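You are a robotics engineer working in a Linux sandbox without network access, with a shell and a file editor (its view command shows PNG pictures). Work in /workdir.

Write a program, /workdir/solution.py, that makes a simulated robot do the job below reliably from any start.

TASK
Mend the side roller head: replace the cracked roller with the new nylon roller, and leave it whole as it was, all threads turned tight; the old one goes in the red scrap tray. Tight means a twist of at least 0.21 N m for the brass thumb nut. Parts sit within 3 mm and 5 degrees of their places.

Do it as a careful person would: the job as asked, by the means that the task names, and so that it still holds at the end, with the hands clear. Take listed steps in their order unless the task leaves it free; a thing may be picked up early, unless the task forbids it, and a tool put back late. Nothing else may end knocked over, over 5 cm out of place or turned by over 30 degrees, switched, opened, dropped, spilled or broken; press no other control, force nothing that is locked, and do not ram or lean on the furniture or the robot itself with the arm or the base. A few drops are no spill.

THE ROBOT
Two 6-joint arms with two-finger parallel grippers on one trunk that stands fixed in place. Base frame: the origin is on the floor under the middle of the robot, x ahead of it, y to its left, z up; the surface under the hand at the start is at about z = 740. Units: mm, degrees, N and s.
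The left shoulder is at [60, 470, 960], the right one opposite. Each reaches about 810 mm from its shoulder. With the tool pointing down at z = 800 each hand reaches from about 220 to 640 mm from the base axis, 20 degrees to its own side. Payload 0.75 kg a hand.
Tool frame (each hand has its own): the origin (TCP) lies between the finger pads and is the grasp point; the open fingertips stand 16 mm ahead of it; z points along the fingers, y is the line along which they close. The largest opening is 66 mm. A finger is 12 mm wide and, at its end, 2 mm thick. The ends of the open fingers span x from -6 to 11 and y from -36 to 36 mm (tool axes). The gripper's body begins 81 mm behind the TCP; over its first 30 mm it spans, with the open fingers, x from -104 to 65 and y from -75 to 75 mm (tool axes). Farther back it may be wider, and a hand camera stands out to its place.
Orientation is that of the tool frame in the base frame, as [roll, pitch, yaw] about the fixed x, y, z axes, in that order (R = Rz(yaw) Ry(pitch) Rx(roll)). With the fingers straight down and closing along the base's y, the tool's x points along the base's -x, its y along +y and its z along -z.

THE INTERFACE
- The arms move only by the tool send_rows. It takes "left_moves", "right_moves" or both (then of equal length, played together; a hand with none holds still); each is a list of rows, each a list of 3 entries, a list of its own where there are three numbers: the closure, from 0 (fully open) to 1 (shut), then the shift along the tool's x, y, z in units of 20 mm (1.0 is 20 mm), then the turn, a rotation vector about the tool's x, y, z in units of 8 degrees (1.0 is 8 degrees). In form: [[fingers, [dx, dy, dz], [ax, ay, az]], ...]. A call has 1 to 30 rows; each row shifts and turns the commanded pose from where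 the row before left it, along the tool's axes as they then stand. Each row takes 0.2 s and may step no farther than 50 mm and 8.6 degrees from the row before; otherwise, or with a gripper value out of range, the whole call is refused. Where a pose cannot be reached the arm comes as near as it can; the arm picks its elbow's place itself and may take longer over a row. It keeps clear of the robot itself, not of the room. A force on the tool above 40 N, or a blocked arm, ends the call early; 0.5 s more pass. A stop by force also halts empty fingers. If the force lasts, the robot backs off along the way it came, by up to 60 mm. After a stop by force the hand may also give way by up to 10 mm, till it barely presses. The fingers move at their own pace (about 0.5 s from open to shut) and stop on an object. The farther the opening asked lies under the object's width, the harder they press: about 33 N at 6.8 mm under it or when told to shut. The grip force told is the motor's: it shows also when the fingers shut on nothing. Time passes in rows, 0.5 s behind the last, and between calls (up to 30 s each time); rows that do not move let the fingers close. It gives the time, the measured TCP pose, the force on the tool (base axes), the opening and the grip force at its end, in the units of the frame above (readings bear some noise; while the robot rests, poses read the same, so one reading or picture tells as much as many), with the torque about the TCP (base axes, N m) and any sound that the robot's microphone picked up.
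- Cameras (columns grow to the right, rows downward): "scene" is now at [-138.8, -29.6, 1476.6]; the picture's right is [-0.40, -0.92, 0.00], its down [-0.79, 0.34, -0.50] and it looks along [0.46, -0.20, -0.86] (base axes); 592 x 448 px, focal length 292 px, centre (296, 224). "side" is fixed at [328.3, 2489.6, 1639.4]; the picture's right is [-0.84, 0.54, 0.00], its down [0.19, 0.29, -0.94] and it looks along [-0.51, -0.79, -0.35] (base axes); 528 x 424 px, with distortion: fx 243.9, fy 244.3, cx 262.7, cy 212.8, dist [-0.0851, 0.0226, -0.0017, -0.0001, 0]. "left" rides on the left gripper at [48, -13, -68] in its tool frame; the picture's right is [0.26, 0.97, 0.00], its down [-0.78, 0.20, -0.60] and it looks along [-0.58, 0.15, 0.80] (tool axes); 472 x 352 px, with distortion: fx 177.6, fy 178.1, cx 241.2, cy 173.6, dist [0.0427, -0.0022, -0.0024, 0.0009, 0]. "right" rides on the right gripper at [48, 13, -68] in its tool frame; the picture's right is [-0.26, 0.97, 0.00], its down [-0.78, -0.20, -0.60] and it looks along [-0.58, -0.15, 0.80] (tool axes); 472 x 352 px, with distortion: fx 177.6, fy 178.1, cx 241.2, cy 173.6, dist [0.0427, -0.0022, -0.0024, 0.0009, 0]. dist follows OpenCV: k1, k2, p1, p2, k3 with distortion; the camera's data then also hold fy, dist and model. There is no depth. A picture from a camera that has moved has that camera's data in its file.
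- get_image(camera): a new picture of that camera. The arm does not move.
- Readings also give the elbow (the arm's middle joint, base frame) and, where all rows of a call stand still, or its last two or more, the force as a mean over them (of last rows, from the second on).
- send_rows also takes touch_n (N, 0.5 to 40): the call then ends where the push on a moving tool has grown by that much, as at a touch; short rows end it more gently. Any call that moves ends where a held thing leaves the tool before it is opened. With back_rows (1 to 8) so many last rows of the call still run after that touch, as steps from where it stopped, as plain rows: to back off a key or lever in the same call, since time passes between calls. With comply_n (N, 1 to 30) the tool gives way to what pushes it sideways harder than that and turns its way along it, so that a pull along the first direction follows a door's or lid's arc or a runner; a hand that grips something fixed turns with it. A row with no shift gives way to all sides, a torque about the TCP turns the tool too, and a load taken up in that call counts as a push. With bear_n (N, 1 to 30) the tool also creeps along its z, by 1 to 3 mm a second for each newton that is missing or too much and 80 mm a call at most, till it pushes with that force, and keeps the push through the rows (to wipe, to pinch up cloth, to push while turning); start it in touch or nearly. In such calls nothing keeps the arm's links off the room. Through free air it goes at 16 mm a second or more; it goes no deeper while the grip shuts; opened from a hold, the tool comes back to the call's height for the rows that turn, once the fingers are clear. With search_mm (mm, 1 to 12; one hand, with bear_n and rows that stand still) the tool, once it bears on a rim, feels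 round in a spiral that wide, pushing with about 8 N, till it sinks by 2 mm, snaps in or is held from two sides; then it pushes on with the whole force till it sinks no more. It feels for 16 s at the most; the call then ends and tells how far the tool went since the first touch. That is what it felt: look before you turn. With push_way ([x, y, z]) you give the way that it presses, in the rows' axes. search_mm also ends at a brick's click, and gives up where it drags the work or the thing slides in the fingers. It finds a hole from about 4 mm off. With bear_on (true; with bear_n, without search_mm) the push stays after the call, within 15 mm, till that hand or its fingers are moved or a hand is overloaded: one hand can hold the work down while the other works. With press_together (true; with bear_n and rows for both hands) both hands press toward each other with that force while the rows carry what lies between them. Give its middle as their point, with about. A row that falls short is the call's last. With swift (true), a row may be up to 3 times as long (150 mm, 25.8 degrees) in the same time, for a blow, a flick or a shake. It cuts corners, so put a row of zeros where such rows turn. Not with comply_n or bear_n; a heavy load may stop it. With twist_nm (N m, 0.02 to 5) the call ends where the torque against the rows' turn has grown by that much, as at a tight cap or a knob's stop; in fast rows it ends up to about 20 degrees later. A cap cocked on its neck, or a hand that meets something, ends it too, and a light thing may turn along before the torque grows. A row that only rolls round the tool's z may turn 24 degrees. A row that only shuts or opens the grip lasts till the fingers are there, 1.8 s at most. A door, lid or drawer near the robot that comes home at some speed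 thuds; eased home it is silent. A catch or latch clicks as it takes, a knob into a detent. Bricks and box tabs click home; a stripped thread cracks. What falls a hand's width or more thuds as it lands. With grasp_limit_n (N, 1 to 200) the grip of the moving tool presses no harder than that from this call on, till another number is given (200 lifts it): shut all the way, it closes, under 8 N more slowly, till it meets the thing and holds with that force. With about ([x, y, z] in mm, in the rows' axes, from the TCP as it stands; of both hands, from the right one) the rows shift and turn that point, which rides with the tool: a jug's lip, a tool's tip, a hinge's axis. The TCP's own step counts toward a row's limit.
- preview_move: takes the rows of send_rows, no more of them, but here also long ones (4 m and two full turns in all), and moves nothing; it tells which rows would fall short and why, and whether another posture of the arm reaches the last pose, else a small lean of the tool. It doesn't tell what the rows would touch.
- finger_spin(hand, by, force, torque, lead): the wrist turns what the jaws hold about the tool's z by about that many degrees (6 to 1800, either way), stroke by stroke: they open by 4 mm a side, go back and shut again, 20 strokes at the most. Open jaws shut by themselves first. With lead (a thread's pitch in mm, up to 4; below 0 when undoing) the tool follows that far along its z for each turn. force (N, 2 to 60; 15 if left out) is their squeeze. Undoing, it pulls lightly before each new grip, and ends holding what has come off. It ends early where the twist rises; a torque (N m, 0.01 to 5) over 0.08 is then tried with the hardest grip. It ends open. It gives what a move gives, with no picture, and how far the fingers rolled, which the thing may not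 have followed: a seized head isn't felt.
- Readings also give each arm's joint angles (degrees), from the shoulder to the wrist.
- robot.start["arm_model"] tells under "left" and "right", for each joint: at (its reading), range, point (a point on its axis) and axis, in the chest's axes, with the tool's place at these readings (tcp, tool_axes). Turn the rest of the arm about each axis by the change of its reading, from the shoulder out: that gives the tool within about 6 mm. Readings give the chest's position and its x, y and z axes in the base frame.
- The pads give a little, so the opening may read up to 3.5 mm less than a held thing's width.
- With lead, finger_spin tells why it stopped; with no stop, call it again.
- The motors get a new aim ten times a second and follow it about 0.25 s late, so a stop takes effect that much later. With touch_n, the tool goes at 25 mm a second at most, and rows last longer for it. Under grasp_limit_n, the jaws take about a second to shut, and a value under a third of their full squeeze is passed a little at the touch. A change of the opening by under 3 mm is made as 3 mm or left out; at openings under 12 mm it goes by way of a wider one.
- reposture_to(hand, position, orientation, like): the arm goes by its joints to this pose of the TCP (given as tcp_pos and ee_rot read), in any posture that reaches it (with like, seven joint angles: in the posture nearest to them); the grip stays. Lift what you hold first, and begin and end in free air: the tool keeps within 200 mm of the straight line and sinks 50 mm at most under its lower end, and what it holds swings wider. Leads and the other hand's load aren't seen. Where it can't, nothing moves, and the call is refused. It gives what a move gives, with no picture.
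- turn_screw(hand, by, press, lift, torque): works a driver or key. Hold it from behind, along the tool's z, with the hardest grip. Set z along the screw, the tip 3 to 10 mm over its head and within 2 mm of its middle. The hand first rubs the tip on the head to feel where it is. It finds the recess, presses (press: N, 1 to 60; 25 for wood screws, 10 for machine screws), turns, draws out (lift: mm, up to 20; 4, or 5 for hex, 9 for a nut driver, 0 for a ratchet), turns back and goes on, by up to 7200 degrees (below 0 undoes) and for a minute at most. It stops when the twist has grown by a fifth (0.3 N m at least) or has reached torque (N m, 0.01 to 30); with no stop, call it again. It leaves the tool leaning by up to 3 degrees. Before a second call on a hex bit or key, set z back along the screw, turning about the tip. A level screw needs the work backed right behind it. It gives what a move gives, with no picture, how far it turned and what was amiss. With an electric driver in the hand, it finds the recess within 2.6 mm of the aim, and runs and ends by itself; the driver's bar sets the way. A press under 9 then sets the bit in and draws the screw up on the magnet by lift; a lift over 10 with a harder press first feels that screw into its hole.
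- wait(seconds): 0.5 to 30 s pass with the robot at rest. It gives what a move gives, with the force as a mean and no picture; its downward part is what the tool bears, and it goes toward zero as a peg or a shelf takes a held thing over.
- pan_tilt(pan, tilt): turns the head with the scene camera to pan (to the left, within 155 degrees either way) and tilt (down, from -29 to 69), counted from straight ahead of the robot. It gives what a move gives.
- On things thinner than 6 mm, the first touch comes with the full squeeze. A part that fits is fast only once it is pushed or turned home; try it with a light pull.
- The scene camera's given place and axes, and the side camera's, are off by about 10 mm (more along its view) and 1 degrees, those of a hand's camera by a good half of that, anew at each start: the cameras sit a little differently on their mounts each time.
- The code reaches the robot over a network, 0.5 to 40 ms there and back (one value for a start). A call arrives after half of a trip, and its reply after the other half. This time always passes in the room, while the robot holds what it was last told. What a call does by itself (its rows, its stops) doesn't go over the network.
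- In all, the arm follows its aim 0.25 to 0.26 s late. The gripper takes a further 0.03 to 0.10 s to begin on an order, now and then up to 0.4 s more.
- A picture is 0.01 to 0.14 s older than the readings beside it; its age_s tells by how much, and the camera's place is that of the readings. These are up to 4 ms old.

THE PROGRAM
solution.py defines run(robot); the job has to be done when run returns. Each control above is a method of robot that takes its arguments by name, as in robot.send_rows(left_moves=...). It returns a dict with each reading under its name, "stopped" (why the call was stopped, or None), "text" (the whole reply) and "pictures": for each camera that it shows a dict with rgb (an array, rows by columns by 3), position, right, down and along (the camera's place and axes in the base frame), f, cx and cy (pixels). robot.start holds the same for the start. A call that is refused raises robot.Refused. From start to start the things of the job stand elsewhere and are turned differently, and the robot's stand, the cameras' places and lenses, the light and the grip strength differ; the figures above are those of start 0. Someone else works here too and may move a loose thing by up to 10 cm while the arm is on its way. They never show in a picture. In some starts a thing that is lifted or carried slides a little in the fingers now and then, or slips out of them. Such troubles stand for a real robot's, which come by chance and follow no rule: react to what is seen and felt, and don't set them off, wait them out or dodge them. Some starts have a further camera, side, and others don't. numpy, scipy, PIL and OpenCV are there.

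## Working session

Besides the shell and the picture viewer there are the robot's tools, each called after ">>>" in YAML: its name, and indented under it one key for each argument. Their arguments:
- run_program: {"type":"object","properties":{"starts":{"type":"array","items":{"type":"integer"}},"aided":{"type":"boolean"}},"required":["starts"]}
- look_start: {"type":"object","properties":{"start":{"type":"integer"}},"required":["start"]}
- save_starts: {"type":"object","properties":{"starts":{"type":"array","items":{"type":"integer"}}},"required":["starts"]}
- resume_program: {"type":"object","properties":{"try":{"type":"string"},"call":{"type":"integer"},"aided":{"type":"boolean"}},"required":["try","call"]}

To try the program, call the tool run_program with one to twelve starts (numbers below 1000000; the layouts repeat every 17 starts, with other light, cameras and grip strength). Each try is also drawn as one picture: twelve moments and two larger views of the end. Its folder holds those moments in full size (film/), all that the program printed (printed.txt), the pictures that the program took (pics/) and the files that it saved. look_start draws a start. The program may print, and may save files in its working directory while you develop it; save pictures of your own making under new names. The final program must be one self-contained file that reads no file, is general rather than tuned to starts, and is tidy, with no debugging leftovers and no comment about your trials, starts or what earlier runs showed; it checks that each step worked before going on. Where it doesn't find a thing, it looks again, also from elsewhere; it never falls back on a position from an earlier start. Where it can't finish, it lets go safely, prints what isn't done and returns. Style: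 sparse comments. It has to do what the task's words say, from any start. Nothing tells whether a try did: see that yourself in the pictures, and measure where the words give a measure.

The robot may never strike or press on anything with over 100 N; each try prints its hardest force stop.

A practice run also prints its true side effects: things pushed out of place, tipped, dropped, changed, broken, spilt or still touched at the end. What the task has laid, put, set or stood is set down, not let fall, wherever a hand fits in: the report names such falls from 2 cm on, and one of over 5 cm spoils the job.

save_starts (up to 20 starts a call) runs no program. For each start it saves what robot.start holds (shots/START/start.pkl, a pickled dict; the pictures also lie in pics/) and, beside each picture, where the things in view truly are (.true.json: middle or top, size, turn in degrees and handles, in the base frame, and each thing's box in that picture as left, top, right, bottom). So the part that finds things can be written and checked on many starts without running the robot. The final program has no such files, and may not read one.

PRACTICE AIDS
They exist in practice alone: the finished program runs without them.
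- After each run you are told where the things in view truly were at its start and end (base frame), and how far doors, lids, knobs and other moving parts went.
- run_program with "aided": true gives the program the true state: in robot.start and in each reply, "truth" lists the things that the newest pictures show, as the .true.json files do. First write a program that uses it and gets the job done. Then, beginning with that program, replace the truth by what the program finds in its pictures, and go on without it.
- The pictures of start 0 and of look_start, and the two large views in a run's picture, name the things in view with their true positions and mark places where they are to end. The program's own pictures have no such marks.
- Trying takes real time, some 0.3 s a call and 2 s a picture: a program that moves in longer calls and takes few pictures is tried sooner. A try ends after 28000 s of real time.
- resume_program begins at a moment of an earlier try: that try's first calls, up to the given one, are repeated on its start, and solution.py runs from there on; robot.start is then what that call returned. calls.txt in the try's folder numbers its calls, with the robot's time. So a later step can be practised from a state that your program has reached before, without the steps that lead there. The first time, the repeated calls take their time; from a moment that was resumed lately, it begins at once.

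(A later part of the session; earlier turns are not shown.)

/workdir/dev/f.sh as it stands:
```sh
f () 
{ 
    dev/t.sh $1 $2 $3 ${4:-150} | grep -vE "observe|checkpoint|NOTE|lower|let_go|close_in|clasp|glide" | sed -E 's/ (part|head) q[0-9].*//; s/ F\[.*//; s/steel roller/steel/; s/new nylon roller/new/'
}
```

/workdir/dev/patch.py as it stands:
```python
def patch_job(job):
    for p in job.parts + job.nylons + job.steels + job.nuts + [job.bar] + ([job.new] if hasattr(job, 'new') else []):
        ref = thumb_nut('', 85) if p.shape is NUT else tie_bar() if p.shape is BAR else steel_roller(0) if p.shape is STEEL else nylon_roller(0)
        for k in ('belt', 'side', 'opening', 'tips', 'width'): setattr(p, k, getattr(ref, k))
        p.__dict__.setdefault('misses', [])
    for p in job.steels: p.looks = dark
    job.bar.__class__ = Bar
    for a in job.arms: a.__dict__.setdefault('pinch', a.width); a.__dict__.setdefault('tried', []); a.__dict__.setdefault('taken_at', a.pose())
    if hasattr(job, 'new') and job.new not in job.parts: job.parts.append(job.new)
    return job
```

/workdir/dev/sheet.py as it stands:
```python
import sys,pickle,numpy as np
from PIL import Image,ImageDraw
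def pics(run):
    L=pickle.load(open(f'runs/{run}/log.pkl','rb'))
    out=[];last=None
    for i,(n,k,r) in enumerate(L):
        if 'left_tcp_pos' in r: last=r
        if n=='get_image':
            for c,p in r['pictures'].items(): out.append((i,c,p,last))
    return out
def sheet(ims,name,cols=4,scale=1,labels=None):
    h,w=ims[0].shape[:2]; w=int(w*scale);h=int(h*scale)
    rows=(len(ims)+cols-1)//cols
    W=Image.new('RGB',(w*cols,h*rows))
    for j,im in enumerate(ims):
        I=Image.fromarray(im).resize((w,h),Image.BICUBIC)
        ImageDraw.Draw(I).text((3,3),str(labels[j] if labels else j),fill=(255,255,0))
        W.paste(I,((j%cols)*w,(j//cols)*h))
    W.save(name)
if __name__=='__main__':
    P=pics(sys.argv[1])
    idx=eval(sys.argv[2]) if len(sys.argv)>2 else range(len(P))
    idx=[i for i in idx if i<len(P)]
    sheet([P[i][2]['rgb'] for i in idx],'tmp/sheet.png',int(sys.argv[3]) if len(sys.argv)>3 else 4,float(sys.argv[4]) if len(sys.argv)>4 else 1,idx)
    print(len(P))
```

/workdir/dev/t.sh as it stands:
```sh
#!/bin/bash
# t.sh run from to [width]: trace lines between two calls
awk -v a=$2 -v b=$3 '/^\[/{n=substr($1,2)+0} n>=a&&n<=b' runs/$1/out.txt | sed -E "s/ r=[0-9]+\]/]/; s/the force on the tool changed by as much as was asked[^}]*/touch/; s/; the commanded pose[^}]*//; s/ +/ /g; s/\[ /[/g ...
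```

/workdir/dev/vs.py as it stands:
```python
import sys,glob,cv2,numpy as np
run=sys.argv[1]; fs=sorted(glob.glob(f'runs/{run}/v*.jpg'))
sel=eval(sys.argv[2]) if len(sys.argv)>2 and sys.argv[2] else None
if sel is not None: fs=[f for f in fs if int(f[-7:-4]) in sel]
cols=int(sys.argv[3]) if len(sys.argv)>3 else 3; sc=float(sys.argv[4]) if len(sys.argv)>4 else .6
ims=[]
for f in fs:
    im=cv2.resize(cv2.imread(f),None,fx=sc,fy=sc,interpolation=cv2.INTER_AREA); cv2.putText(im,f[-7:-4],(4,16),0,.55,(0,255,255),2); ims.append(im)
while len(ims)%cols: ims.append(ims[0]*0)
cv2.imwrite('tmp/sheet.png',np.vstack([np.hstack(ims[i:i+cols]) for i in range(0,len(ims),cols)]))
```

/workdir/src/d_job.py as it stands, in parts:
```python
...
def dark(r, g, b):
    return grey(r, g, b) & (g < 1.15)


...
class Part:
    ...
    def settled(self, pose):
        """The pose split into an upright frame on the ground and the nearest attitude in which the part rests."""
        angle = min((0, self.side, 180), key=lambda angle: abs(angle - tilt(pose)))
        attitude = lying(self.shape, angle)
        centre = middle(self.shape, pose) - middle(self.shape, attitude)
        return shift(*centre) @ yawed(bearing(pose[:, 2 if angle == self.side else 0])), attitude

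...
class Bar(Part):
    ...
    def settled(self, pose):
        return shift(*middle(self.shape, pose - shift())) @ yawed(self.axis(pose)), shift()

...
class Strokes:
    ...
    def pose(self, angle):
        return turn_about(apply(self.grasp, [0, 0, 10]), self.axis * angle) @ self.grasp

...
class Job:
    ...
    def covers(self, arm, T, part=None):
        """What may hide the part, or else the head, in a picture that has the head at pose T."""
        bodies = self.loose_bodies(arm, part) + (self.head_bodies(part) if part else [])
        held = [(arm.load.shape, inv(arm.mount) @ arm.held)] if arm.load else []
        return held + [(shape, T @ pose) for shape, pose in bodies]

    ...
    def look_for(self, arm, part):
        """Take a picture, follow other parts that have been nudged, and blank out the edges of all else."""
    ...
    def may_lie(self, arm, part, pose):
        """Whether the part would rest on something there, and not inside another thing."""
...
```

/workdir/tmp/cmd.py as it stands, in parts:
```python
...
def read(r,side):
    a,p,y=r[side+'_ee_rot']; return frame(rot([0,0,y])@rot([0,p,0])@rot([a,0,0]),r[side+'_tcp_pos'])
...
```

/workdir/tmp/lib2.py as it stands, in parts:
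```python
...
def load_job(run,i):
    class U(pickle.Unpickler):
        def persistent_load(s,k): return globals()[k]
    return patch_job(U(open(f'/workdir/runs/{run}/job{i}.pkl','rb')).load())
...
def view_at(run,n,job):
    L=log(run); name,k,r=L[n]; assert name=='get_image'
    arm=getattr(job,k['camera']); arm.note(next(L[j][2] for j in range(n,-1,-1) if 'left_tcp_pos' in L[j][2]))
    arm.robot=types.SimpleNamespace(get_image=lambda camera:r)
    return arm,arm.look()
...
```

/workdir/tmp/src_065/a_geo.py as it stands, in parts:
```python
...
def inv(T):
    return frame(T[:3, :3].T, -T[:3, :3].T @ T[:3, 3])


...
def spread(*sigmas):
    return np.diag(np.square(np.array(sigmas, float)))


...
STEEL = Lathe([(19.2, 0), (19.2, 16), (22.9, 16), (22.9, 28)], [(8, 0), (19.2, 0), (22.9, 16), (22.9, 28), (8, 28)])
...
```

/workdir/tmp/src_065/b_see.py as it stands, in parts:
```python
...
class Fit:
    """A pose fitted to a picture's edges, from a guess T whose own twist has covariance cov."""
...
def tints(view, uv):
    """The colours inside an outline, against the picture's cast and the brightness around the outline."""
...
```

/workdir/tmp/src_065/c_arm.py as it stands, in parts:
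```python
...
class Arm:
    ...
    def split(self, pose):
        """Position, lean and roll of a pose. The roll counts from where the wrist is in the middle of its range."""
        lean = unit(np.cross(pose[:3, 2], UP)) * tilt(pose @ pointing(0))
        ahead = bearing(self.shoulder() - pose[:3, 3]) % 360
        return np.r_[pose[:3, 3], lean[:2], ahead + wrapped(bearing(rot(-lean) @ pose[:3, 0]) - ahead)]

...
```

>>> run_program:
  starts: [81,82,83,84,86,89]
  aided: true

```text
start 81: the program ran to its end; ended at 2521 s after 911 calls; force stops 0; side effects: none; picture: runs/069_start81/film.png
truly, at the start (base frame, mm): nylon roller middle [450.0, 15.0, 784.0], turned -90.0 degrees; steel roller middle [450.0, 15.0, 818.0], turned -90.0 degrees; nylon roller middle [400.0, 114.0, 760.0], turned 136.0 degrees; steel roller middle [450.0, -70.0, 818.0], turned -90.0 degrees; nylon roller middle [450.0, -155.0, 784.0], turned -90.0 degrees; steel roller middle [450.0, -155.0, 818.0], turned -90.0 degrees; tie bar middle [450.0, -70.0, 839.0], turned -90.0 degrees; brass thumb nut middle [450.0, 15.0, 853.0], turned -90.0 degrees; brass thumb nut middle [450.0, -155.0, 853.0], turned -90.0 degrees; cracked roller middle [450.0, -70.0, 784.0], turned -90.0 degrees; former scrap top [465.0, -345.0, 744.0], turned -90.0 degrees; red scrap tray middle [465.0, -345.0, 755.0], turned -90.0 degrees; hose spigot middle [433.0, 336.0, 765.0], turned -90.0 degrees; drain plug middle [442.0, 408.0, 765.0], turned -90.0 degrees; vent cap middle [573.0, 336.0, 757.0], turned 90.0 degrees
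truly, at the end (base frame, mm): nylon roller middle [450.0, 15.0, 784.0], turned -90.0 degrees; steel roller middle [450.0, 16.0, 818.0], turned -90.0 degrees; nylon roller middle [327.0, -5.0, 760.0], turned -154.0 degrees; nylon roller middle [450.0, -155.0, 784.0], turned -90.0 degrees; tie bar middle [344.0, -369.0, 746.0], turned -90.0 degrees; cracked roller middle [287.0, -42.0, 760.0], turned -76.0 degrees; former scrap top [465.0, -345.0, 744.0], turned -90.0 degrees; hose spigot middle [433.0, 336.0, 765.0], turned -90.0 degrees; red scrap tray middle [465.0, -345.0, 755.0], turned -90.0 degrees; drain plug middle [442.0, 408.0, 765.0], turned -90.0 degrees; black thumb nut middle [510.0, 336.0, 756.0], turned 90.0 degrees; black thumb nut middle [510.0, 408.0, 756.0], turned 90.0 degrees; float ball middle [573.0, 408.0, 769.0], turned 90.0 degrees; vent cap middle [573.0, 336.0, 757.0], turned 90.0 degrees

start 82: the program ran to its end; ended at 3101 s after 1023 calls; force stops 0; side effects: none; picture: runs/069_start82/film.png
truly, at the start (base frame, mm): nylon roller middle [450.0, 15.0, 784.0], turned -90.0 degrees; steel roller middle [450.0, 15.0, 818.0], turned -90.0 degrees; nylon roller middle [333.0, 153.0, 760.0], turned -20.0 degrees; steel roller middle [450.0, -70.0, 818.0], turned -90.0 degrees; nylon roller middle [450.0, -155.0, 784.0], turned -90.0 degrees; steel roller middle [450.0, -155.0, 818.0], turned -90.0 degrees; tie bar middle [450.0, -70.0, 839.0], turned -90.0 degrees; brass thumb nut middle [450.0, 15.0, 853.0], turned -90.0 degrees; brass thumb nut middle [450.0, -155.0, 853.0], turned -90.0 degrees; cracked roller middle [450.0, -70.0, 784.0], turned -90.0 degrees; former scrap top [465.0, -345.0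, 744.0], turned -90.0 degrees; red scrap tray middle [465.0, -345.0, 755.0], turned -90.0 degrees
truly, at the end (base frame, mm): nylon roller middle [450.0, 15.0, 784.0], turned -91.0 degrees; steel roller middle [450.0, 15.0, 818.0], turned -91.0 degrees; nylon roller middle [333.0, -44.0, 765.0], turned 151.0 degrees; nylon roller middle [450.0, -155.0, 784.0], turned -90.0 degrees; steel roller middle [450.0, -155.0, 818.0], turned -90.0 degrees; tie bar middle [347.0, -313.0, 746.0], turned -88.0 degrees; brass thumb nut middle [358.0, 111.0, 748.0], turned -65.0 degrees; brass thumb nut middle [328.0, 36.0, 748.0], turned 114.0 degrees; former scrap top [465.0, -345.0, 744.0], turned -90.0 degrees; hose spigot middle [433.0, 336.0, 765.0], turned -90.0 degrees; drain plug middle [443.0, 408.0, 765.0], turned -90.0 degrees; red scrap tray middle [465.0, -345.0, 755.0], turned -90.0 degrees; carton leaflet middle [574.0, 50.0, 518.0], turned -90.0 degrees

start 83: the program ran to its end; ended at 2067 s after 708 calls; force stops 4, the hardest at 46 N; side effects: none; picture: runs/069_start83/film.png
truly, at the start (base frame, mm): nylon roller middle [450.0, 15.0, 784.0], turned -90.0 degrees; steel roller middle [450.0, 15.0, 818.0], turned -90.0 degrees; nylon roller middle [466.0, 149.0, 760.0], turned 89.0 degrees; steel roller middle [450.0, -70.0, 818.0], turned -90.0 degrees; nylon roller middle [450.0, -155.0, 784.0], turned -90.0 degrees; steel roller middle [450.0, -155.0, 818.0], turned -90.0 degrees; tie bar middle [450.0, -70.0, 839.0], turned -90.0 degrees; brass thumb nut middle [450.0, 15.0, 853.0], turned -90.0 degrees; brass thumb nut middle [450.0, -155.0, 853.0], turned -90.0 degrees; cracked roller middle [450.0, -70.0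, 784.0], turned -90.0 degrees; former scrap top [465.0, -345.0, 744.0], turned -90.0 degrees; hose spigot middle [433.0, 336.0, 765.0], turned -90.0 degrees; drain plug middle [442.0, 408.0, 765.0], turned -90.0 degrees; vent cap middle [573.0, 336.0, 757.0], turned 90.0 degrees; black thumb nut middle [510.0, 408.0, 756.0], turned 90.0 degrees; red scrap tray middle [465.0, -345.0, 755.0], turned -90.0 degrees
truly, at the end (base frame, mm): nylon roller middle [450.0, 15.0, 784.0], turned -90.0 degrees; steel roller middle [450.0, 15.0, 818.0], turned -90.0 degrees; nylon roller middle [297.0, 69.0, 760.0], turned 69.0 degrees; steel roller middle [279.0, -193.0, 754.0], turned 32.0 degrees; nylon roller middle [450.0, -155.0, 784.0], turned -90.0 degrees; steel roller middle [450.0, -155.0, 818.0], turned -90.0 degrees; tie bar middle [342.0, -369.0, 746.0], turned -90.0 degrees; brass thumb nut middle [358.0, -41.0, 748.0], turned 152.0 degrees; brass thumb nut middle [375.0, -174.0, 748.0], turned 124.0 degrees; cracked roller middle [450.0, -70.0, 784.0], turned -92.0 degrees; former scrap top [465.0, -345.0, 744.0], turned -90.0 degrees; hose spigot middle [433.0, 336.0, 765.0], turned -90.0 degrees; drain plug middle [442.0, 408.0, 765.0], turned -90.0 degrees; red scrap tray middle [465.0, -345.0, 755.0], turned -90.0 degrees; black thumb nut middle [510.0, 336.0, 756.0], turned 90.0 degrees; black thumb nut middle [510.0, 408.0, 756.0], turned 90.0 degrees

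start 84: the program ran to its end; ended at 3235 s after 1087 calls; force stops 0; side effects: none; picture: runs/069_start84/film.png
truly, at the start (base frame, mm): nylon roller middle [500.0, 15.0, 784.0], turned -90.0 degrees; steel roller middle [500.0, 15.0, 818.0], turned -90.0 degrees; nylon roller middle [541.0, 160.0, 760.0], turned 70.0 degrees; nylon roller middle [500.0, -155.0, 784.0], turned -90.0 degrees; steel roller middle [500.0, -155.0, 818.0], turned -90.0 degrees; tie bar middle [500.0, -70.0, 839.0], turned -90.0 degrees; brass thumb nut middle [500.0, 15.0, 853.0], turned -90.0 degrees; brass thumb nut middle [500.0, -155.0, 853.0], turned -90.0 degrees; cracked roller middle [500.0, -70.0, 784.0], turned -90.0 degrees; former scrap top [515.0, -345.0, 744.0], turned -90.0 degrees; hose spigot middle [483.0, 336.0, 765.0], turned -90.0 degrees; roller leaflet middle [719.0, 5.0, 873.0], turned -92.0 degrees
truly, at the end (base frame, mm): nylon roller middle [500.0, 15.0, 784.0], turned -90.0 degrees; steel roller middle [500.0, 15.0, 818.0], turned -90.0 degrees; nylon roller middle [318.0, 69.0, 760.0], turned 73.0 degrees; steel roller middle [435.0, -82.0, 762.0], turned -77.0 degrees; nylon roller middle [500.0, -155.0, 784.0], turned -90.0 degrees; steel roller middle [500.0, -155.0, 818.0], turned -90.0 degrees; tie bar middle [392.0, -370.0, 746.0], turned -90.0 degrees; brass thumb nut middle [388.0, 131.0, 748.0], turned -31.0 degrees; cracked roller middle [500.0, -70.0, 784.0], turned -90.0 degrees; former scrap top [515.0, -345.0, 744.0], turned -90.0 degrees; hose spigot middle [483.0, 336.0, 765.0], turned -90.0 degrees; red scrap tray middle [515.0, -345.0, 755.0], turned -90.0 degrees; float ball middle [623.0, 408.0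, 769.0], turned 90.0 degrees; roller leaflet middle [719.0, 5.0, 873.0], turned -92.0 degrees

start 86: the program ran to its end; ended at 2758 s after 984 calls; force stops 0; side effects: former nut was dropped, not set down; former nut was dropped, not set down; picture: runs/069_start86/film.png
truly, at the start (base frame, mm): nylon roller middle [450.0, 15.0, 784.0], turned -90.0 degrees; steel roller middle [450.0, 15.0, 818.0], turned -90.0 degrees; nylon roller middle [576.0, 162.0, 760.0], turned 5.0 degrees; steel roller middle [450.0, -70.0, 818.0], turned -90.0 degrees; nylon roller middle [450.0, -155.0, 784.0], turned -90.0 degrees; steel roller middle [450.0, -155.0, 818.0], turned -90.0 degrees; tie bar middle [450.0, -70.0, 839.0], turned -90.0 degrees; brass thumb nut middle [450.0, 15.0, 853.0], turned -90.0 degrees; cracked roller middle [450.0, -70.0, 784.0], turned -90.0 degrees; former scrap top [465.0, -345.0, 744.0], turned -90.0 degrees; hose spigot middle [433.0, 336.0, 765.0], turned -90.0 degrees; red scrap tray middle [465.0, -345.0, 755.0], turned -90.0 degrees; drain plug middle [442.0, 408.0, 765.0], turned -90.0 degrees; vent cap middle [573.0, 336.0, 757.0], turned 90.0 degrees
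truly, at the end (base frame, mm): nylon roller middle [450.0, 15.0, 784.0], turned -90.0 degrees; steel roller middle [450.0, 15.0, 818.0], turned -90.0 degrees; nylon roller middle [328.0, 13.0, 760.0], turned -44.0 degrees; nylon roller middle [450.0, -155.0, 784.0], turned -90.0 degrees; steel roller middle [450.0, -155.0, 818.0], turned -90.0 degrees; tie bar middle [341.0, -329.0, 746.0], turned -92.0 degrees; brass thumb nut middle [345.0, 135.0, 748.0], turned -113.0 degrees; cracked roller middle [450.0, -70.0, 784.0], turned -114.0 degrees; former scrap top [465.0, -345.0, 744.0], turned -90.0 degrees; hose spigot middle [433.0, 336.0, 765.0], turned -90.0 degrees; black thumb nut middle [510.0, 336.0, 756.0], turned 90.0 degrees; drain plug middle [442.0, 408.0, 765.0], turned -90.0 degrees; black thumb nut middle [510.0, 408.0, 756.0], turned 90.0 degrees; red scrap tray middle [465.0, -345.0, 755.0], turned -90.0 degrees; carton leaflet middle [574.0, 50.0, 518.0], turned -90.0 degrees

start 89: the program ran to its end; ended at 1427 s after 665 calls; force stops 0; side effects: none; picture: runs/069_start89/film.png
truly, at the start (base frame, mm): nylon roller middle [450.0, 65.0, 784.0], turned -90.0 degrees; steel roller middle [450.0, 65.0, 818.0], turned -90.0 degrees; nylon roller middle [471.0, 290.0, 760.0], turned 99.0 degrees; steel roller middle [450.0, -20.0, 818.0], turned -90.0 degrees; nylon roller middle [450.0, -105.0, 784.0], turned -90.0 degrees; steel roller middle [450.0, -105.0, 818.0], turned -90.0 degrees; tie bar middle [450.0, -20.0, 839.0], turned -90.0 degrees; brass thumb nut middle [450.0, 65.0, 853.0], turned -90.0 degrees; brass thumb nut middle [450.0, -105.0, 853.0], turned -90.0 degrees; cracked roller middle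 [450.0, -20.0, 784.0], turned -90.0 degrees; former scrap top [465.0, -295.0, 744.0], turned -90.0 degrees; red scrap tray middle [465.0, -295.0, 755.0], turned -90.0 degrees; hose spigot middle [433.0, 386.0, 765.0], turned -90.0 degrees; black thumb nut middle [510.0, 386.0, 756.0], turned 90.0 degrees; drain plug middle [443.0, 458.0, 765.0], turned -90.0 degrees; vent cap middle [573.0, 386.0, 757.0], turned 90.0 degrees
truly, at the end (base frame, mm): nylon roller middle [450.0, 65.0, 784.0], turned -90.0 degrees; nylon roller middle [253.0, 7.0, 760.0], turned 61.0 degrees; steel roller middle [341.0, -60.0, 754.0], turned 112.0 degrees; nylon roller middle [450.0, -105.0, 784.0], turned -90.0 degrees; steel roller middle [450.0, -105.0, 818.0], turned -90.0 degrees; tie bar middle [342.0, -319.0, 746.0], turned -90.0 degrees; brass thumb nut middle [236.0, -80.0, 748.0], turned 160.0 degrees; brass thumb nut middle [282.0, 79.0, 748.0], turned -6.0 degrees; cracked roller middle [450.0, -20.0, 784.0], turned -93.0 degrees; former scrap top [465.0, -295.0, 744.0], turned -90.0 degrees; red scrap tray middle [465.0, -295.0, 755.0], turned -90.0 degrees
```

```bash
cd /workdir; n=$(ls runs | tail -1 | cut -c1-3); for d in runs/${n}_*; do echo $d $(grep -c "RESULT ok" $d/out.txt) ok: $(grep "RESULT ok" $d/out.txt | awk '{print $NF}' | tr '\n' ' '); grep -E "RESULT LOST|Traceback|Error" $d/out.txt | cut -c1-170; done
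```

```text
runs/069_start81 9 ok: 39 7 11 25 23 62 15 68 63
[907 t=2503 r=3256] RESULT LOST left thumb nut 320 the left thumb nut is not to be seen
runs/069_start82 8 ok: 43 63 27 7 43 181 29 43
[626 t=2038 r=2853] RESULT LOST steel roller 327 the steel roller is not to be seen
runs/069_start83 7 ok: 71 103 7 23 39 27 11
[345 t=1192 r=1735] RESULT LOST left thumb nut 168 the left arm has met something on its way
runs/069_start84 8 ok: 43 40 11 7 43 45 63 43
[795 t=2682 r=3458] RESULT LOST steel roller 450 the steel roller is not to be seen
runs/069_start86 8 ok: 47 75 47 27 7 11 105 43
[869 t=2540 r=3385] RESULT LOST steel roller 281 the new nylon roller is not to be seen
[926 t=2656 r=3504] RESULT LOST right thumb nut 43 the right thumb nut lies where no hand can take it
runs/069_start89 10 ok: 43 106 11 11 31 15 7 63 64 49
```

```bash
cd /workdir && . dev/f.sh; grep -E "DROPPED|RESULT" runs/069_start81/out.txt | cut -c1-110; grep -nE "pick_up|draw_off|set_down|pose_on_post.*\-> \[" runs/069_start81/out.txt | awk -F: '$1>300' | grep -iE "crack|draw_off|pose_on" | cut -c1-190 | head; echo; f 069_start83 178 345 170 | grep -vE "sightings .*\(\)" | head -40
```

```text
[174 t=344 r=289] DROPPED left thumb nut from [-97.3 222.7  50.4] tilt [  4. -14.   0.]
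[212 t=403 r=333] RESULT ok left thumb nut 39
[224 t=422 r=345] DROPPED right thumb nut from [-131.3 -124.6   50.4] tilt [-0.  0. -0.]
[230 t=429 r=349] RESULT ok right thumb nut 7
[241 t=445 r=361] DROPPED steel roller from [-124.1  -33.9   57.1] tilt [-1.  6.  0.]
[251 t=472 r=396] RESULT ok steel roller 11
[262 t=490 r=410] DROPPED new nylon roller from [  0.   0. 135.] tilt [-2.  1.  0.]
[286 t=520 r=435] RESULT ok new nylon roller 25
[297 t=538 r=447] DROPPED tie bar from [-133.5 -252.4   50.9] tilt [-14.  -0.  -0.]
[319 t=567 r=468] RESULT ok tie bar 23
[331 t=586 r=481] DROPPED left thumb nut from [-83.  204.   50.3] tilt [-16.   7.  -0.]
[392 t=704 r=601] RESULT ok left thumb nut 62
[404 t=725 r=617] DROPPED right thumb nut from [-33.5 -94.8 134. ] tilt [-5. 15. -0.]
[418 t=758 r=689] RESULT ok right thumb nut 15
[429 t=776 r=702] DROPPED steel roller from [-65.3 -28.5 134.1] tilt [-14.  18.  -0.]
[496 t=900 r=855] RESULT ok steel roller 68
[514 t=938 r=880] DROPPED right thumb nut from [-79.1  62.1 124.8] tilt [-11. -18.  -0.]
[576 t=1066 r=993] RESULT ok right thumb nut 63
[588 t=1089 r=1009] DROPPED left thumb nut from [-98.9 190.5  50.4] tilt [-2. 26.  0.]
[907 t=2503 r=3256] RESULT LOST left thumb nut 320 the left thumb nut is not to be seen

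[178 t=349] DROPPED left thumb nut from [-15.7 103.2 149.] tilt [2. 0. -0.]
[178 t=349] FAILED TRY: test drop
Trying again because test drop.
[182 t=353] free_hand -> None
[184 t=355] pose_on_post L view left thumb nut -> None
[186 t=357] pose_on_post L view left thumb nut -> None
[188 t=360] spot L left thumb nut [-13. 100.7 0.] fit_any_way -> False [-13. 100.7 0.] tilt0 TRUE [-17. 94. 102.]t0 [-129. -123. 10.]t0
[192 t=378] sightings L left thumb nut -> ([-17.1 93.5 120.1]) tilt90 TRUE [-17. 94. 102.]t0 [-129. -123. 10.]t0
[194 t=392] spot L left thumb nut [-17.1 93.5 120.1] fit_any_way -> False [-13. 100.7 0.] tilt0 TRUE [-17. 94. 102.]t0 [-129. -123. 10.]t0
[198 t=412] sightings L left thumb nut -> ([-12.5 106.7 102.2]) tilt0 TRUE [-17. 94. 102.]t0 [-130. -123. 9.]t0
[203 t=451] sightings R left thumb nut -> ([-19.9 89.5 99.5] [-27.5 78.1 107.3]) tilt0 tilt0 TRUE [-19. 103. 100.]t0 [-128. -117. 9.]t0
[206 t=470] spot L left thumb nut [-27.5 78.1 107.3] fit_any_way -> False [-13. 100.7 0.] tilt0 TRUE [-17. 94. 102.]t0 [-129. -123. 9.]t0
[215 t=530] make_handy L left thumb nut RAISED Failed the left thumb nut is not to be seen
[215 t=530] FAILED TRY: the left thumb nut is not to be seen
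Trying again because the left thumb nut is not to be seen.
[219 t=548] free_hand -> None
[222 t=555] pose_on_post L view left thumb nut -> None
[224 t=557] pose_on_post L view left thumb nut -> None
[226 t=560] spot L left thumb nut [-13. 100.7 0.] fit_any_way -> False [-13. 100.7 0.] tilt0 TRUE [-17. 94. 102.]t0 [-130. -123. 9.]t0
[230 t=580] sightings L left thumb nut -> ([61.4 117.8 11.2]) tilt90 TRUE [-17. 94. 102.]t0 [-130. -123. 9.]t0
[232 t=600] spot L left thumb nut [61.4 117.8 11.2] fit_any_way -> False [-13. 100.7 0.] tilt0 TRUE
[236 t=622] sightings L left thumb nut -> ([-12.4 106.8 102.7]) tilt0 TRUE [-18. 94. 102.]t0 [-130. -123. 9.]t0
[238 t=641] spot L left thumb nut [-12.4 106.8 102.7] fit_any_way -> False [-13. 100.7 0.] tilt0 TRUE [-18. 94. 102.]t0 [-130. -123. 9.]t0
[243 t=669] sightings R left thumb nut -> ([-27.2 78.3 107.1]) tilt0 TRUE [-19. 103. 100.]t0 [-128. -117. 9.]t0
[246 t=690] spot L left thumb nut [-27.2 78.3 107.1] fit_any_way -> False [-13. 100.7 0.] tilt0 TRUE [-18. 94. 102.]t0 [-130. -123. 9.]t0
[248 t=695] sightings L left thumb nut -> ([-27.6 390.4 13.9]) tilt90 TRUE [-18. 94. 102.]t0 [-130. -123. 9.]t0
[250 t=711] spot L left thumb nut [-27.6 390.4 13.9] fit_any_way -> False [-13. 100.7 0.] tilt0 TRUE [-18. 94. 102.]t0 [-130. -123. 9.]t0
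[257 t=756] make_handy L left thumb nut RAISED Failed the left thumb nut is not to be seen
[257 t=756] FAILED TRY: the left thumb nut is not to be seen
Trying again because the left thumb nut is not to be seen.
[261 t=775] free_hand -> None
[264 t=782] pose_on_post L view left thumb nut -> None
[266 t=784] pose_on_post L view left thumb nut -> None
[268 t=788] spot L left thumb nut [-13. 100.7 0.] fit_any_way -> False [-13. 100.7 0.] tilt0 TRUE [-18. 94. 102.]t0 [-130. -123. 9.]t0
[272 t=808] sightings L left thumb nut -> ([-16.4 93.6 119.8] [58.6 117.7 12.]) tilt90 tilt90 TRUE [-17. 94. 102.]t0 [-130. -123. 9.]t0
[274 t=824] spot L left thumb nut [-16.4 93.6 119.8] fit_any_way -> False [-13. 100.7 0.] tilt0 TRUE [-17. 94. 102.]t0 [-130. -123. 9.]t0
[276 t=828] spot L left thumb nut [58.6 117.7 12.] fit_any_way -> False [-13. 100.7 0.] tilt0 TRUE
[280 t=850] sightings L left thumb nut -> ([-12.4 106. 101.7]) tilt0 TRUE [-18. 94. 101.]t0 [-130. -123. 8.]t0
[285 t=890] sightings R left thumb nut -> ([-20. 89.4 99.5] [-28.6 77.9 123.2]) tilt0 tilt180 TRUE [-19. 103. 100.]t0 [-128. -117. 9.]t0
[288 t=911] spot L left thumb nut [-28.6 77.9 123.2] fit_any_way -> False [-13. 100.7 0.] tilt0 TRUE [-18. 94. 101.]t0 [-130. -123. 8.]t0grep: warning: stray \ before -
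```

```bash
cd /workdir && . dev/f.sh; f 069_start81 262 286 130 | head -8; echo; f 069_start83 300 345 170 | grep -vE "sightings|spot|pose_on|Trying" | head -12; echo; for a in "81 588 640" "82 300 340" "84 346 400"; do set -- $a; echo == $1; f 069_start$1 $2 $3 175 | grep -vE "sightings .*\(\) TRUE( \[[^]]*\]t0)*$|Trying|free_hand" | head -9; done
```

```text
[262 t=490] DROPPED new from [0. 0. 135.] tilt [-2. 1. 0.]
[262 t=490] FAILED TRY: test drop
Trying again because test drop.
[266 t=494] free_hand -> None
[268 t=496] pose_on_post R view new -> [-0.4 -0.4 25.2] tilt0.9
[277 t=506] reach_for R new [0. -0. 67.] -> None tcp[-1.2 -1.6 64.5] w66.0
[280 t=511] draw_off R new -> None tcp[-3.5 -3.6 152.2] w40.6 load[-2.5 -2.3 112.7] tilt[0. 0.]
[286 t=520] set_down R [-155. 40. 0.] -> True tcp[-156.6 34. 78.4] w66.0

[302 t=957] pick_up L left thumb nut (95.08 -39 0) -> False tcp[59.5 515. 85.7] w48.8
[325 t=1133] make_handy L left thumb nut RAISED Failed the left thumb nut is not to be seen
[325 t=1133] FAILED TRY: the left thumb nut is not to be seen
[329 t=1150] free_hand -> None
[332 t=1157] any_grip left thumb nut L -> (L (95.51 -39 0)) 
[333 t=1164] pick_up L left thumb nut (95.51 -39 0) RAISED Failed the left arm has met something on its way
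[333 t=1164] make_handy L left thumb nut RAISED Failed the left arm has met something on its way
[333 t=1164] FAILED TRY: the left arm has met something on its way
[337 t=1168] free_hand -> None
[339 t=1174] any_grip left thumb nut L -> (L (95.27 -39 0)) 
[342 t=1181] pick_up L left thumb nut (95.27 -39 0) -> False tcp[59.7 515.2 85.3] w48.8
[344 t=1186] any_grip left thumb nut L -> (L (95.34 -39 0)) 

== 81
[588 t=1089] DROPPED left thumb nut from [-98.9 190.5 50.4] tilt [-2. 26. 0.]
[588 t=1089] FAILED TRY: test drop
[594 t=1096] spot L left thumb nut [-77.3 167.7 0.] fit_any_way -> False [-77.3 167.7 0.] tilt0 TRUE [-76. 250. 11.]t180 [-179. 159. 11.]t0
[596 t=1100] sightings L left thumb nut -> ([-77.4 247.8 12.7]) tilt180 TRUE [-76. 250. 11.]t180 [-179. 159. 11.]t0
[598 t=1119] spot L left thumb nut [-77.4 247.8 12.7] fit_any_way -> True [-78.7 247.9 16.3] tilt180 TRUE [-76. 250. 11.]t180 [-179. 159. 11.]t0
[598 t=1119] any_grip left thumb nut L -> (L (50 -39 0)) 
[601 t=1124] spot L left thumb nut [-78.7 247.9 16.3] fit_part -> True [-79.6 248.5 16.8] tilt180 TRUE [-76. 250. 11.]t180 [-179. 159. 11.]t0
[606 t=1130] pick_up L left thumb nut (50 -39 0) -> True tcp[-75.2 250.2 39.4] w28.9 load[-80.7 249.6 41.2] tilt[-178.6 -20.2]
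[612 t=1140] set_down L [-108.5 207.8 16.1] -> True tcp[-109.3 207. 65.] w48.8
== 82
[300 t=560] DROPPED steel from [-17.9 -0.7 134.1] tilt [8. -2. 0.]
[300 t=560] FAILED TRY: test drop
[306 t=566] pose_on_post R view steel -> None
[308 t=568] pose_on_post R view steel -> None
[310 t=572] spot R steel [1.5 -0.7 0.] fit_any_way -> False [1.5 -0.7 0.] tilt0 TRUE [-67. -7. 12.]t180
[312 t=574] sightings R steel -> ([-67.3 -9.3 26.4]) tilt180 TRUE [-67. -7. 12.]t180
[314 t=594] spot R steel [-67.3 -9.3 26.4] fit_any_way -> True [-66.8 -8.9 24.9] tilt180 TRUE [-67. -7. 12.]t180
[314 t=594] any_grip steel R -> (L (50 45 0)) 
[318 t=606] spot L steel [-66.8 -8.9 24.9] fit_part -> True [-66.2 -10.2 26.5] tilt180 TRUE [-27. 75. 80.]t0 [-96. -18. 16.]t180 [-32. -95. 80.]t0
== 84
[346 t=707] DROPPED steel from [-121. -34.5 65.5] tilt [8. -7. -0.]
[346 t=707] FAILED TRY: test drop
[352 t=714] spot R steel [-97.9 -27.2 0.] fit_any_way -> False [-97.9 -27.2 0.] tilt0 TRUE [-55. -19. 23.]t151
[354 t=717] sightings R steel -> ([203.4 -3.6 21.] [-59.5 -16. -1.9]) tilt77 tilt0 TRUE [-55. -19. 23.]t151
[356 t=736] spot R steel [203.4 -3.6 21.] fit_any_way -> False [-97.9 -27.2 0.] tilt0 TRUE [-55. -19. 23.]t151
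[358 t=741] spot R steel [-59.5 -16. -1.9] fit_any_way -> False [-97.9 -27.2 0.] tilt0 TRUE [-55. -19. 23.]t151
[360 t=745] sightings R steel -> ([-59.1 -15.9 -2.8] [-299.8 113.7 18.6]) tilt0 tilt77 TRUE [-55. -19. 23.]t151
[362 t=766] spot R steel [-59.1 -15.9 -2.8] fit_any_way -> False [-97.9 -27.2 0.] tilt0 TRUE [-55. -19. 23.]t151
[365 t=775] spot L steel [-299.8 113.7 18.6] fit_any_way -> True [-299.6 118.8 17.4] tilt77 TRUE [-65. -18. 24.]t151
```

```bash
cd /workdir && . dev/f.sh; f 069_start81 612 660 165 | grep -vE "Trying|free_hand" | head -12; echo; f 069_start82 318 372 165 | grep -vE "Trying|free_hand" | head -16; python dev/vs.py 069_start83 "[299,302,332,342]" 4 .4; cp tmp/sheet.png tmp/s83.png
```

```text
[612 t=1140] set_down L [-108.5 207.8 16.1] -> True tcp[-109.3 207. 65.] w48.8
[614 t=1143] spot L left thumb nut [-108.2 207. 17.] fit_any_way -> True [-99.7 207.8 16.7] tilt90 TRUE [-97. 200. 18.]t90 [-179. 159. 11.]t0
[614 t=1143] any_grip left thumb nut L -> (R (14.23 33 0)) 
[618 t=1155] spot R left thumb nut [-99.7 207.8 16.7] fit_part -> True [-101.4 206.5 18.6] tilt90 TRUE [-93. 195. 14.]t90 [-175. 154. 8.]t0
[623 t=1160] pick_up R left thumb nut (14.23 33 0) -> True tcp[-104.6 190.1 47.] w28.3 load[-102.3 205.1 41.3] tilt[-22.5 -125.8]
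[629 t=1176] set_down R [-197.5 -60.6 2.3] -> True tcp[-196.2 -59.4 64.2] w49.1
[632 t=1186] spot L left thumb nut [-198.7 -60.3 5.8] fit_any_way -> True [-197.8 -58.5 1.9] tilt0 TRUE [-194. -58. 11.]t0
[632 t=1186] any_grip left thumb nut L -> (R (125 3 0)) 
[636 t=1199] spot R left thumb nut [-197.8 -58.5 1.9] fit_part -> True [-199.1 -60.2 2.7] tilt0 TRUE [-191. -63. 9.]t0
[641 t=1205] pick_up R left thumb nut (125 3 0) -> True tcp[-199. -61.3 48.6] w29.0 load[-199.4 -61.4 30.] tilt[0.2 0.2]
[648 t=1220] set_down R [-110. 100. 0.] -> True tcp[-110.8 98. 61.1] w49.0
[651 t=1229] spot L left thumb nut [-108.8 102.2 5.5] fit_any_way -> False [-108.8 102.2 5.5] tilt1 TRUE [-105. 103. 14.]t36 [-179. 159. 11.]t0

[318 t=606] spot L steel [-66.8 -8.9 24.9] fit_part -> True [-66.2 -10.2 26.5] tilt180 TRUE [-27. 75. 80.]t0 [-96. -18. 16.]t180 [-32. -95. 80.]t0
[323 t=611] pick_up L steel (50 45 0) -> True tcp[-76.1 -6.6 32.2] w44.7 load[-69.3 -7.5 41.7] tilt[-176.7 27.2]
[329 t=623] set_down L [-141.1 260.4 25.1] -> True tcp[-152.8 260.5 70.] w65.5
[332 t=632] spot R steel [-141. 262.2 22.4] fit_any_way -> True [-135.1 261.3 14.4] tilt77 TRUE [-150. 262. 20.]t72
[332 t=632] any_grip steel R -> (L (47.04 21 0)) 
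[336 t=642] spot L steel [-135.1 261.3 14.4] fit_part -> False [-135.1 261.3 14.4] tilt77 TRUE [-27. 75. 80.]t0 [-170. 253. 23.]t72
[336 t=642] pick_up L steel (47.04 21 0) -> False tcp[-159.2 264. 66.9] w65.5
[339 t=651] spot R steel [-135.1 261.3 14.4] fit_any_way -> True [-135.3 261.4 14.5] tilt77 TRUE [-150. 262. 20.]t72
[339 t=651] any_grip steel R -> (L (47.34 21 0)) 
[343 t=661] spot L steel [-135.3 261.4 14.5] fit_part -> False [-135.3 261.4 14.5] tilt77 TRUE [-27. 75. 80.]t0 [-170. 253. 23.]t72
[343 t=661] pick_up L steel (47.34 21 0) -> False tcp[-155.3 259.6 69.8] w65.5
[346 t=670] sightings R steel -> ([-135. 261.2 15.4]) tilt77 TRUE [-150. 262. 19.]t72
[349 t=692] sightings L steel -> ([-134.7 259.6 14.6] [-276.5 181.7 18.5] [-276.3 130.6 18.9]) tilt77 tilt77 tilt77 TRUE [-27. 74. 79.]t0 [-170. 253. 23.]t72 
[351 t=714] spot L steel [-276.5 181.7 18.5] fit_any_way -> False [-135.3 261.4 14.5] tilt77 TRUE [-27. 74. 79.]t0 [-170. 253. 23.]t72 [-32. -96. 79.]t0 part 
[353 t=717] spot L steel [-276.3 130.6 18.9] fit_any_way -> False [-135.3 261.4 14.5] tilt77 TRUE [-27. 74. 79.]t0 [-170. 253. 23.]t72 [-32. -96. 79.]t0 part 
[355 t=720] spot L steel [-276.4 78.2 18.2] fit_any_way -> False [-135.3 261.4 14.5] tilt77 TRUE [-27. 74. 79.]t0 [-170. 253. 23.]t72 [-32. -96. 79.]t0 part q
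```

View /workdir/tmp/s83.png

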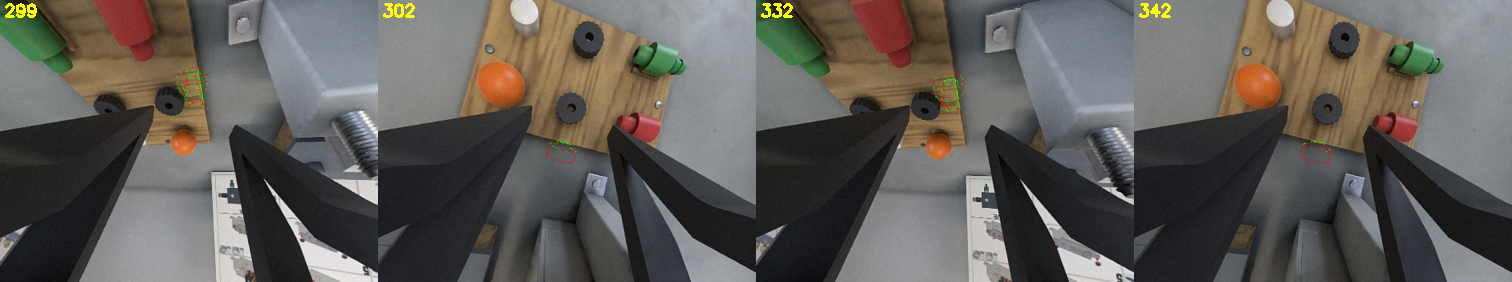

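```bash
cd /workdir && for d in runs/0[4-6]*; do [ -f $d/out.txt ] && grep -hE "(spot|sightings) . (left|right) thumb nut" $d/out.txt | grep -oE "\]t[0-9]+" | sort -u | grep -E "t(2[0-9]|3[0-9]|4[0-9])$" | tr '\n' ' ' | sed "s#^.#$d &#; s#\$#\n#"; done; python dev/vs.py 069_start82 "[332,336,343]" 3 .5; dev/t.sh 069_start82 336 336 300 | grep -E "spot|observe"
```

```text
runs/069_start81 ]t36 
[336 t=642] observe L -> view(free) 
[336 t=642] spot L steel roller [-135.1 261.3 14.4] fit_part -> False [-135.1 261.3 14.4] tilt77 TRUE [-27. 75. 80.]t0 [-170. 253. 23.]t72 part q0.76 n157 x[1.3 3.2 4.9 -0.2 -5.6 2.3]
```

View /workdir/tmp/sheet.png

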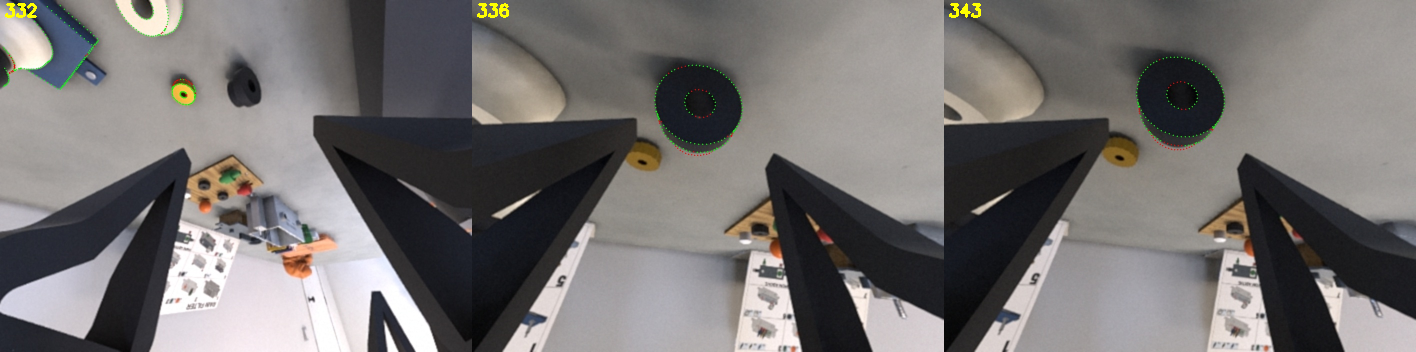

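```bash
cd /workdir && ls runs/069_start82/job2[2-3]*.pkl | tr '\n' ' '; cat > tmp/b7.py <<'EOF'
exec(open('/workdir/tmp/lib2.py').read())
run='069_start82'
ck=sorted(glob.glob(f'/workdir/runs/{run}/job22_*.pkl'))[1].split('job')[-1][:-4]
for n in (336,343):
    job=load_job(run,ck); part=job.steel
    arm,view=view_at(run,n,job); arm.look=lambda:view
    view=job.look_for(arm,part)
    guess=part.pose; ground=part.settled(guess)[0]
    fit=Fit(view,view.T@ground,spread(5,5,5,2,2,8),[(STEEL,inv(ground)@guess)],job.covers(arm,view.T,part),18)
    t=tints(view,fit.uv); pose=inv(view.T)@fit.T@inv(ground)@guess
    print(n,guess[:3,3].round(),round(fit.quality,2),fit.count,'tint',np.median(t,0),'dark',dark(*t.T).mean(),'b/r',np.percentile(t[:,2]/t[:,0],[10,50,90]),'may',job.may_lie(arm,part,pose),pose[:3,3].round())
EOF
python tmp/b7.py
```

```text
runs/069_start82/job22.pkl runs/069_start82/job22_300.pkl runs/069_start82/job22_390.pkl runs/069_start82/job22_448.pkl runs/069_start82/job22_508.pkl runs/069_start82/job22_564.pkl runs/069_start82/job22_626.pkl runs/069_start82/job23.pkl runs/069_start82/job23_641.pkl 336 [-135.  261.   14.] 0.76 156 tint [0.23 0.26 0.33] dark 0.1350210970464135 b/r [1.28 1.4  1.5 ] may True [-135.  260.   18.]
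343 [-135.  261.   14.] 0.77 159 tint [0.23 0.26 0.33] dark 0.13247863247863248 b/r [1.28 1.37 1.5 ] may True [-136.  259.   18.]
```

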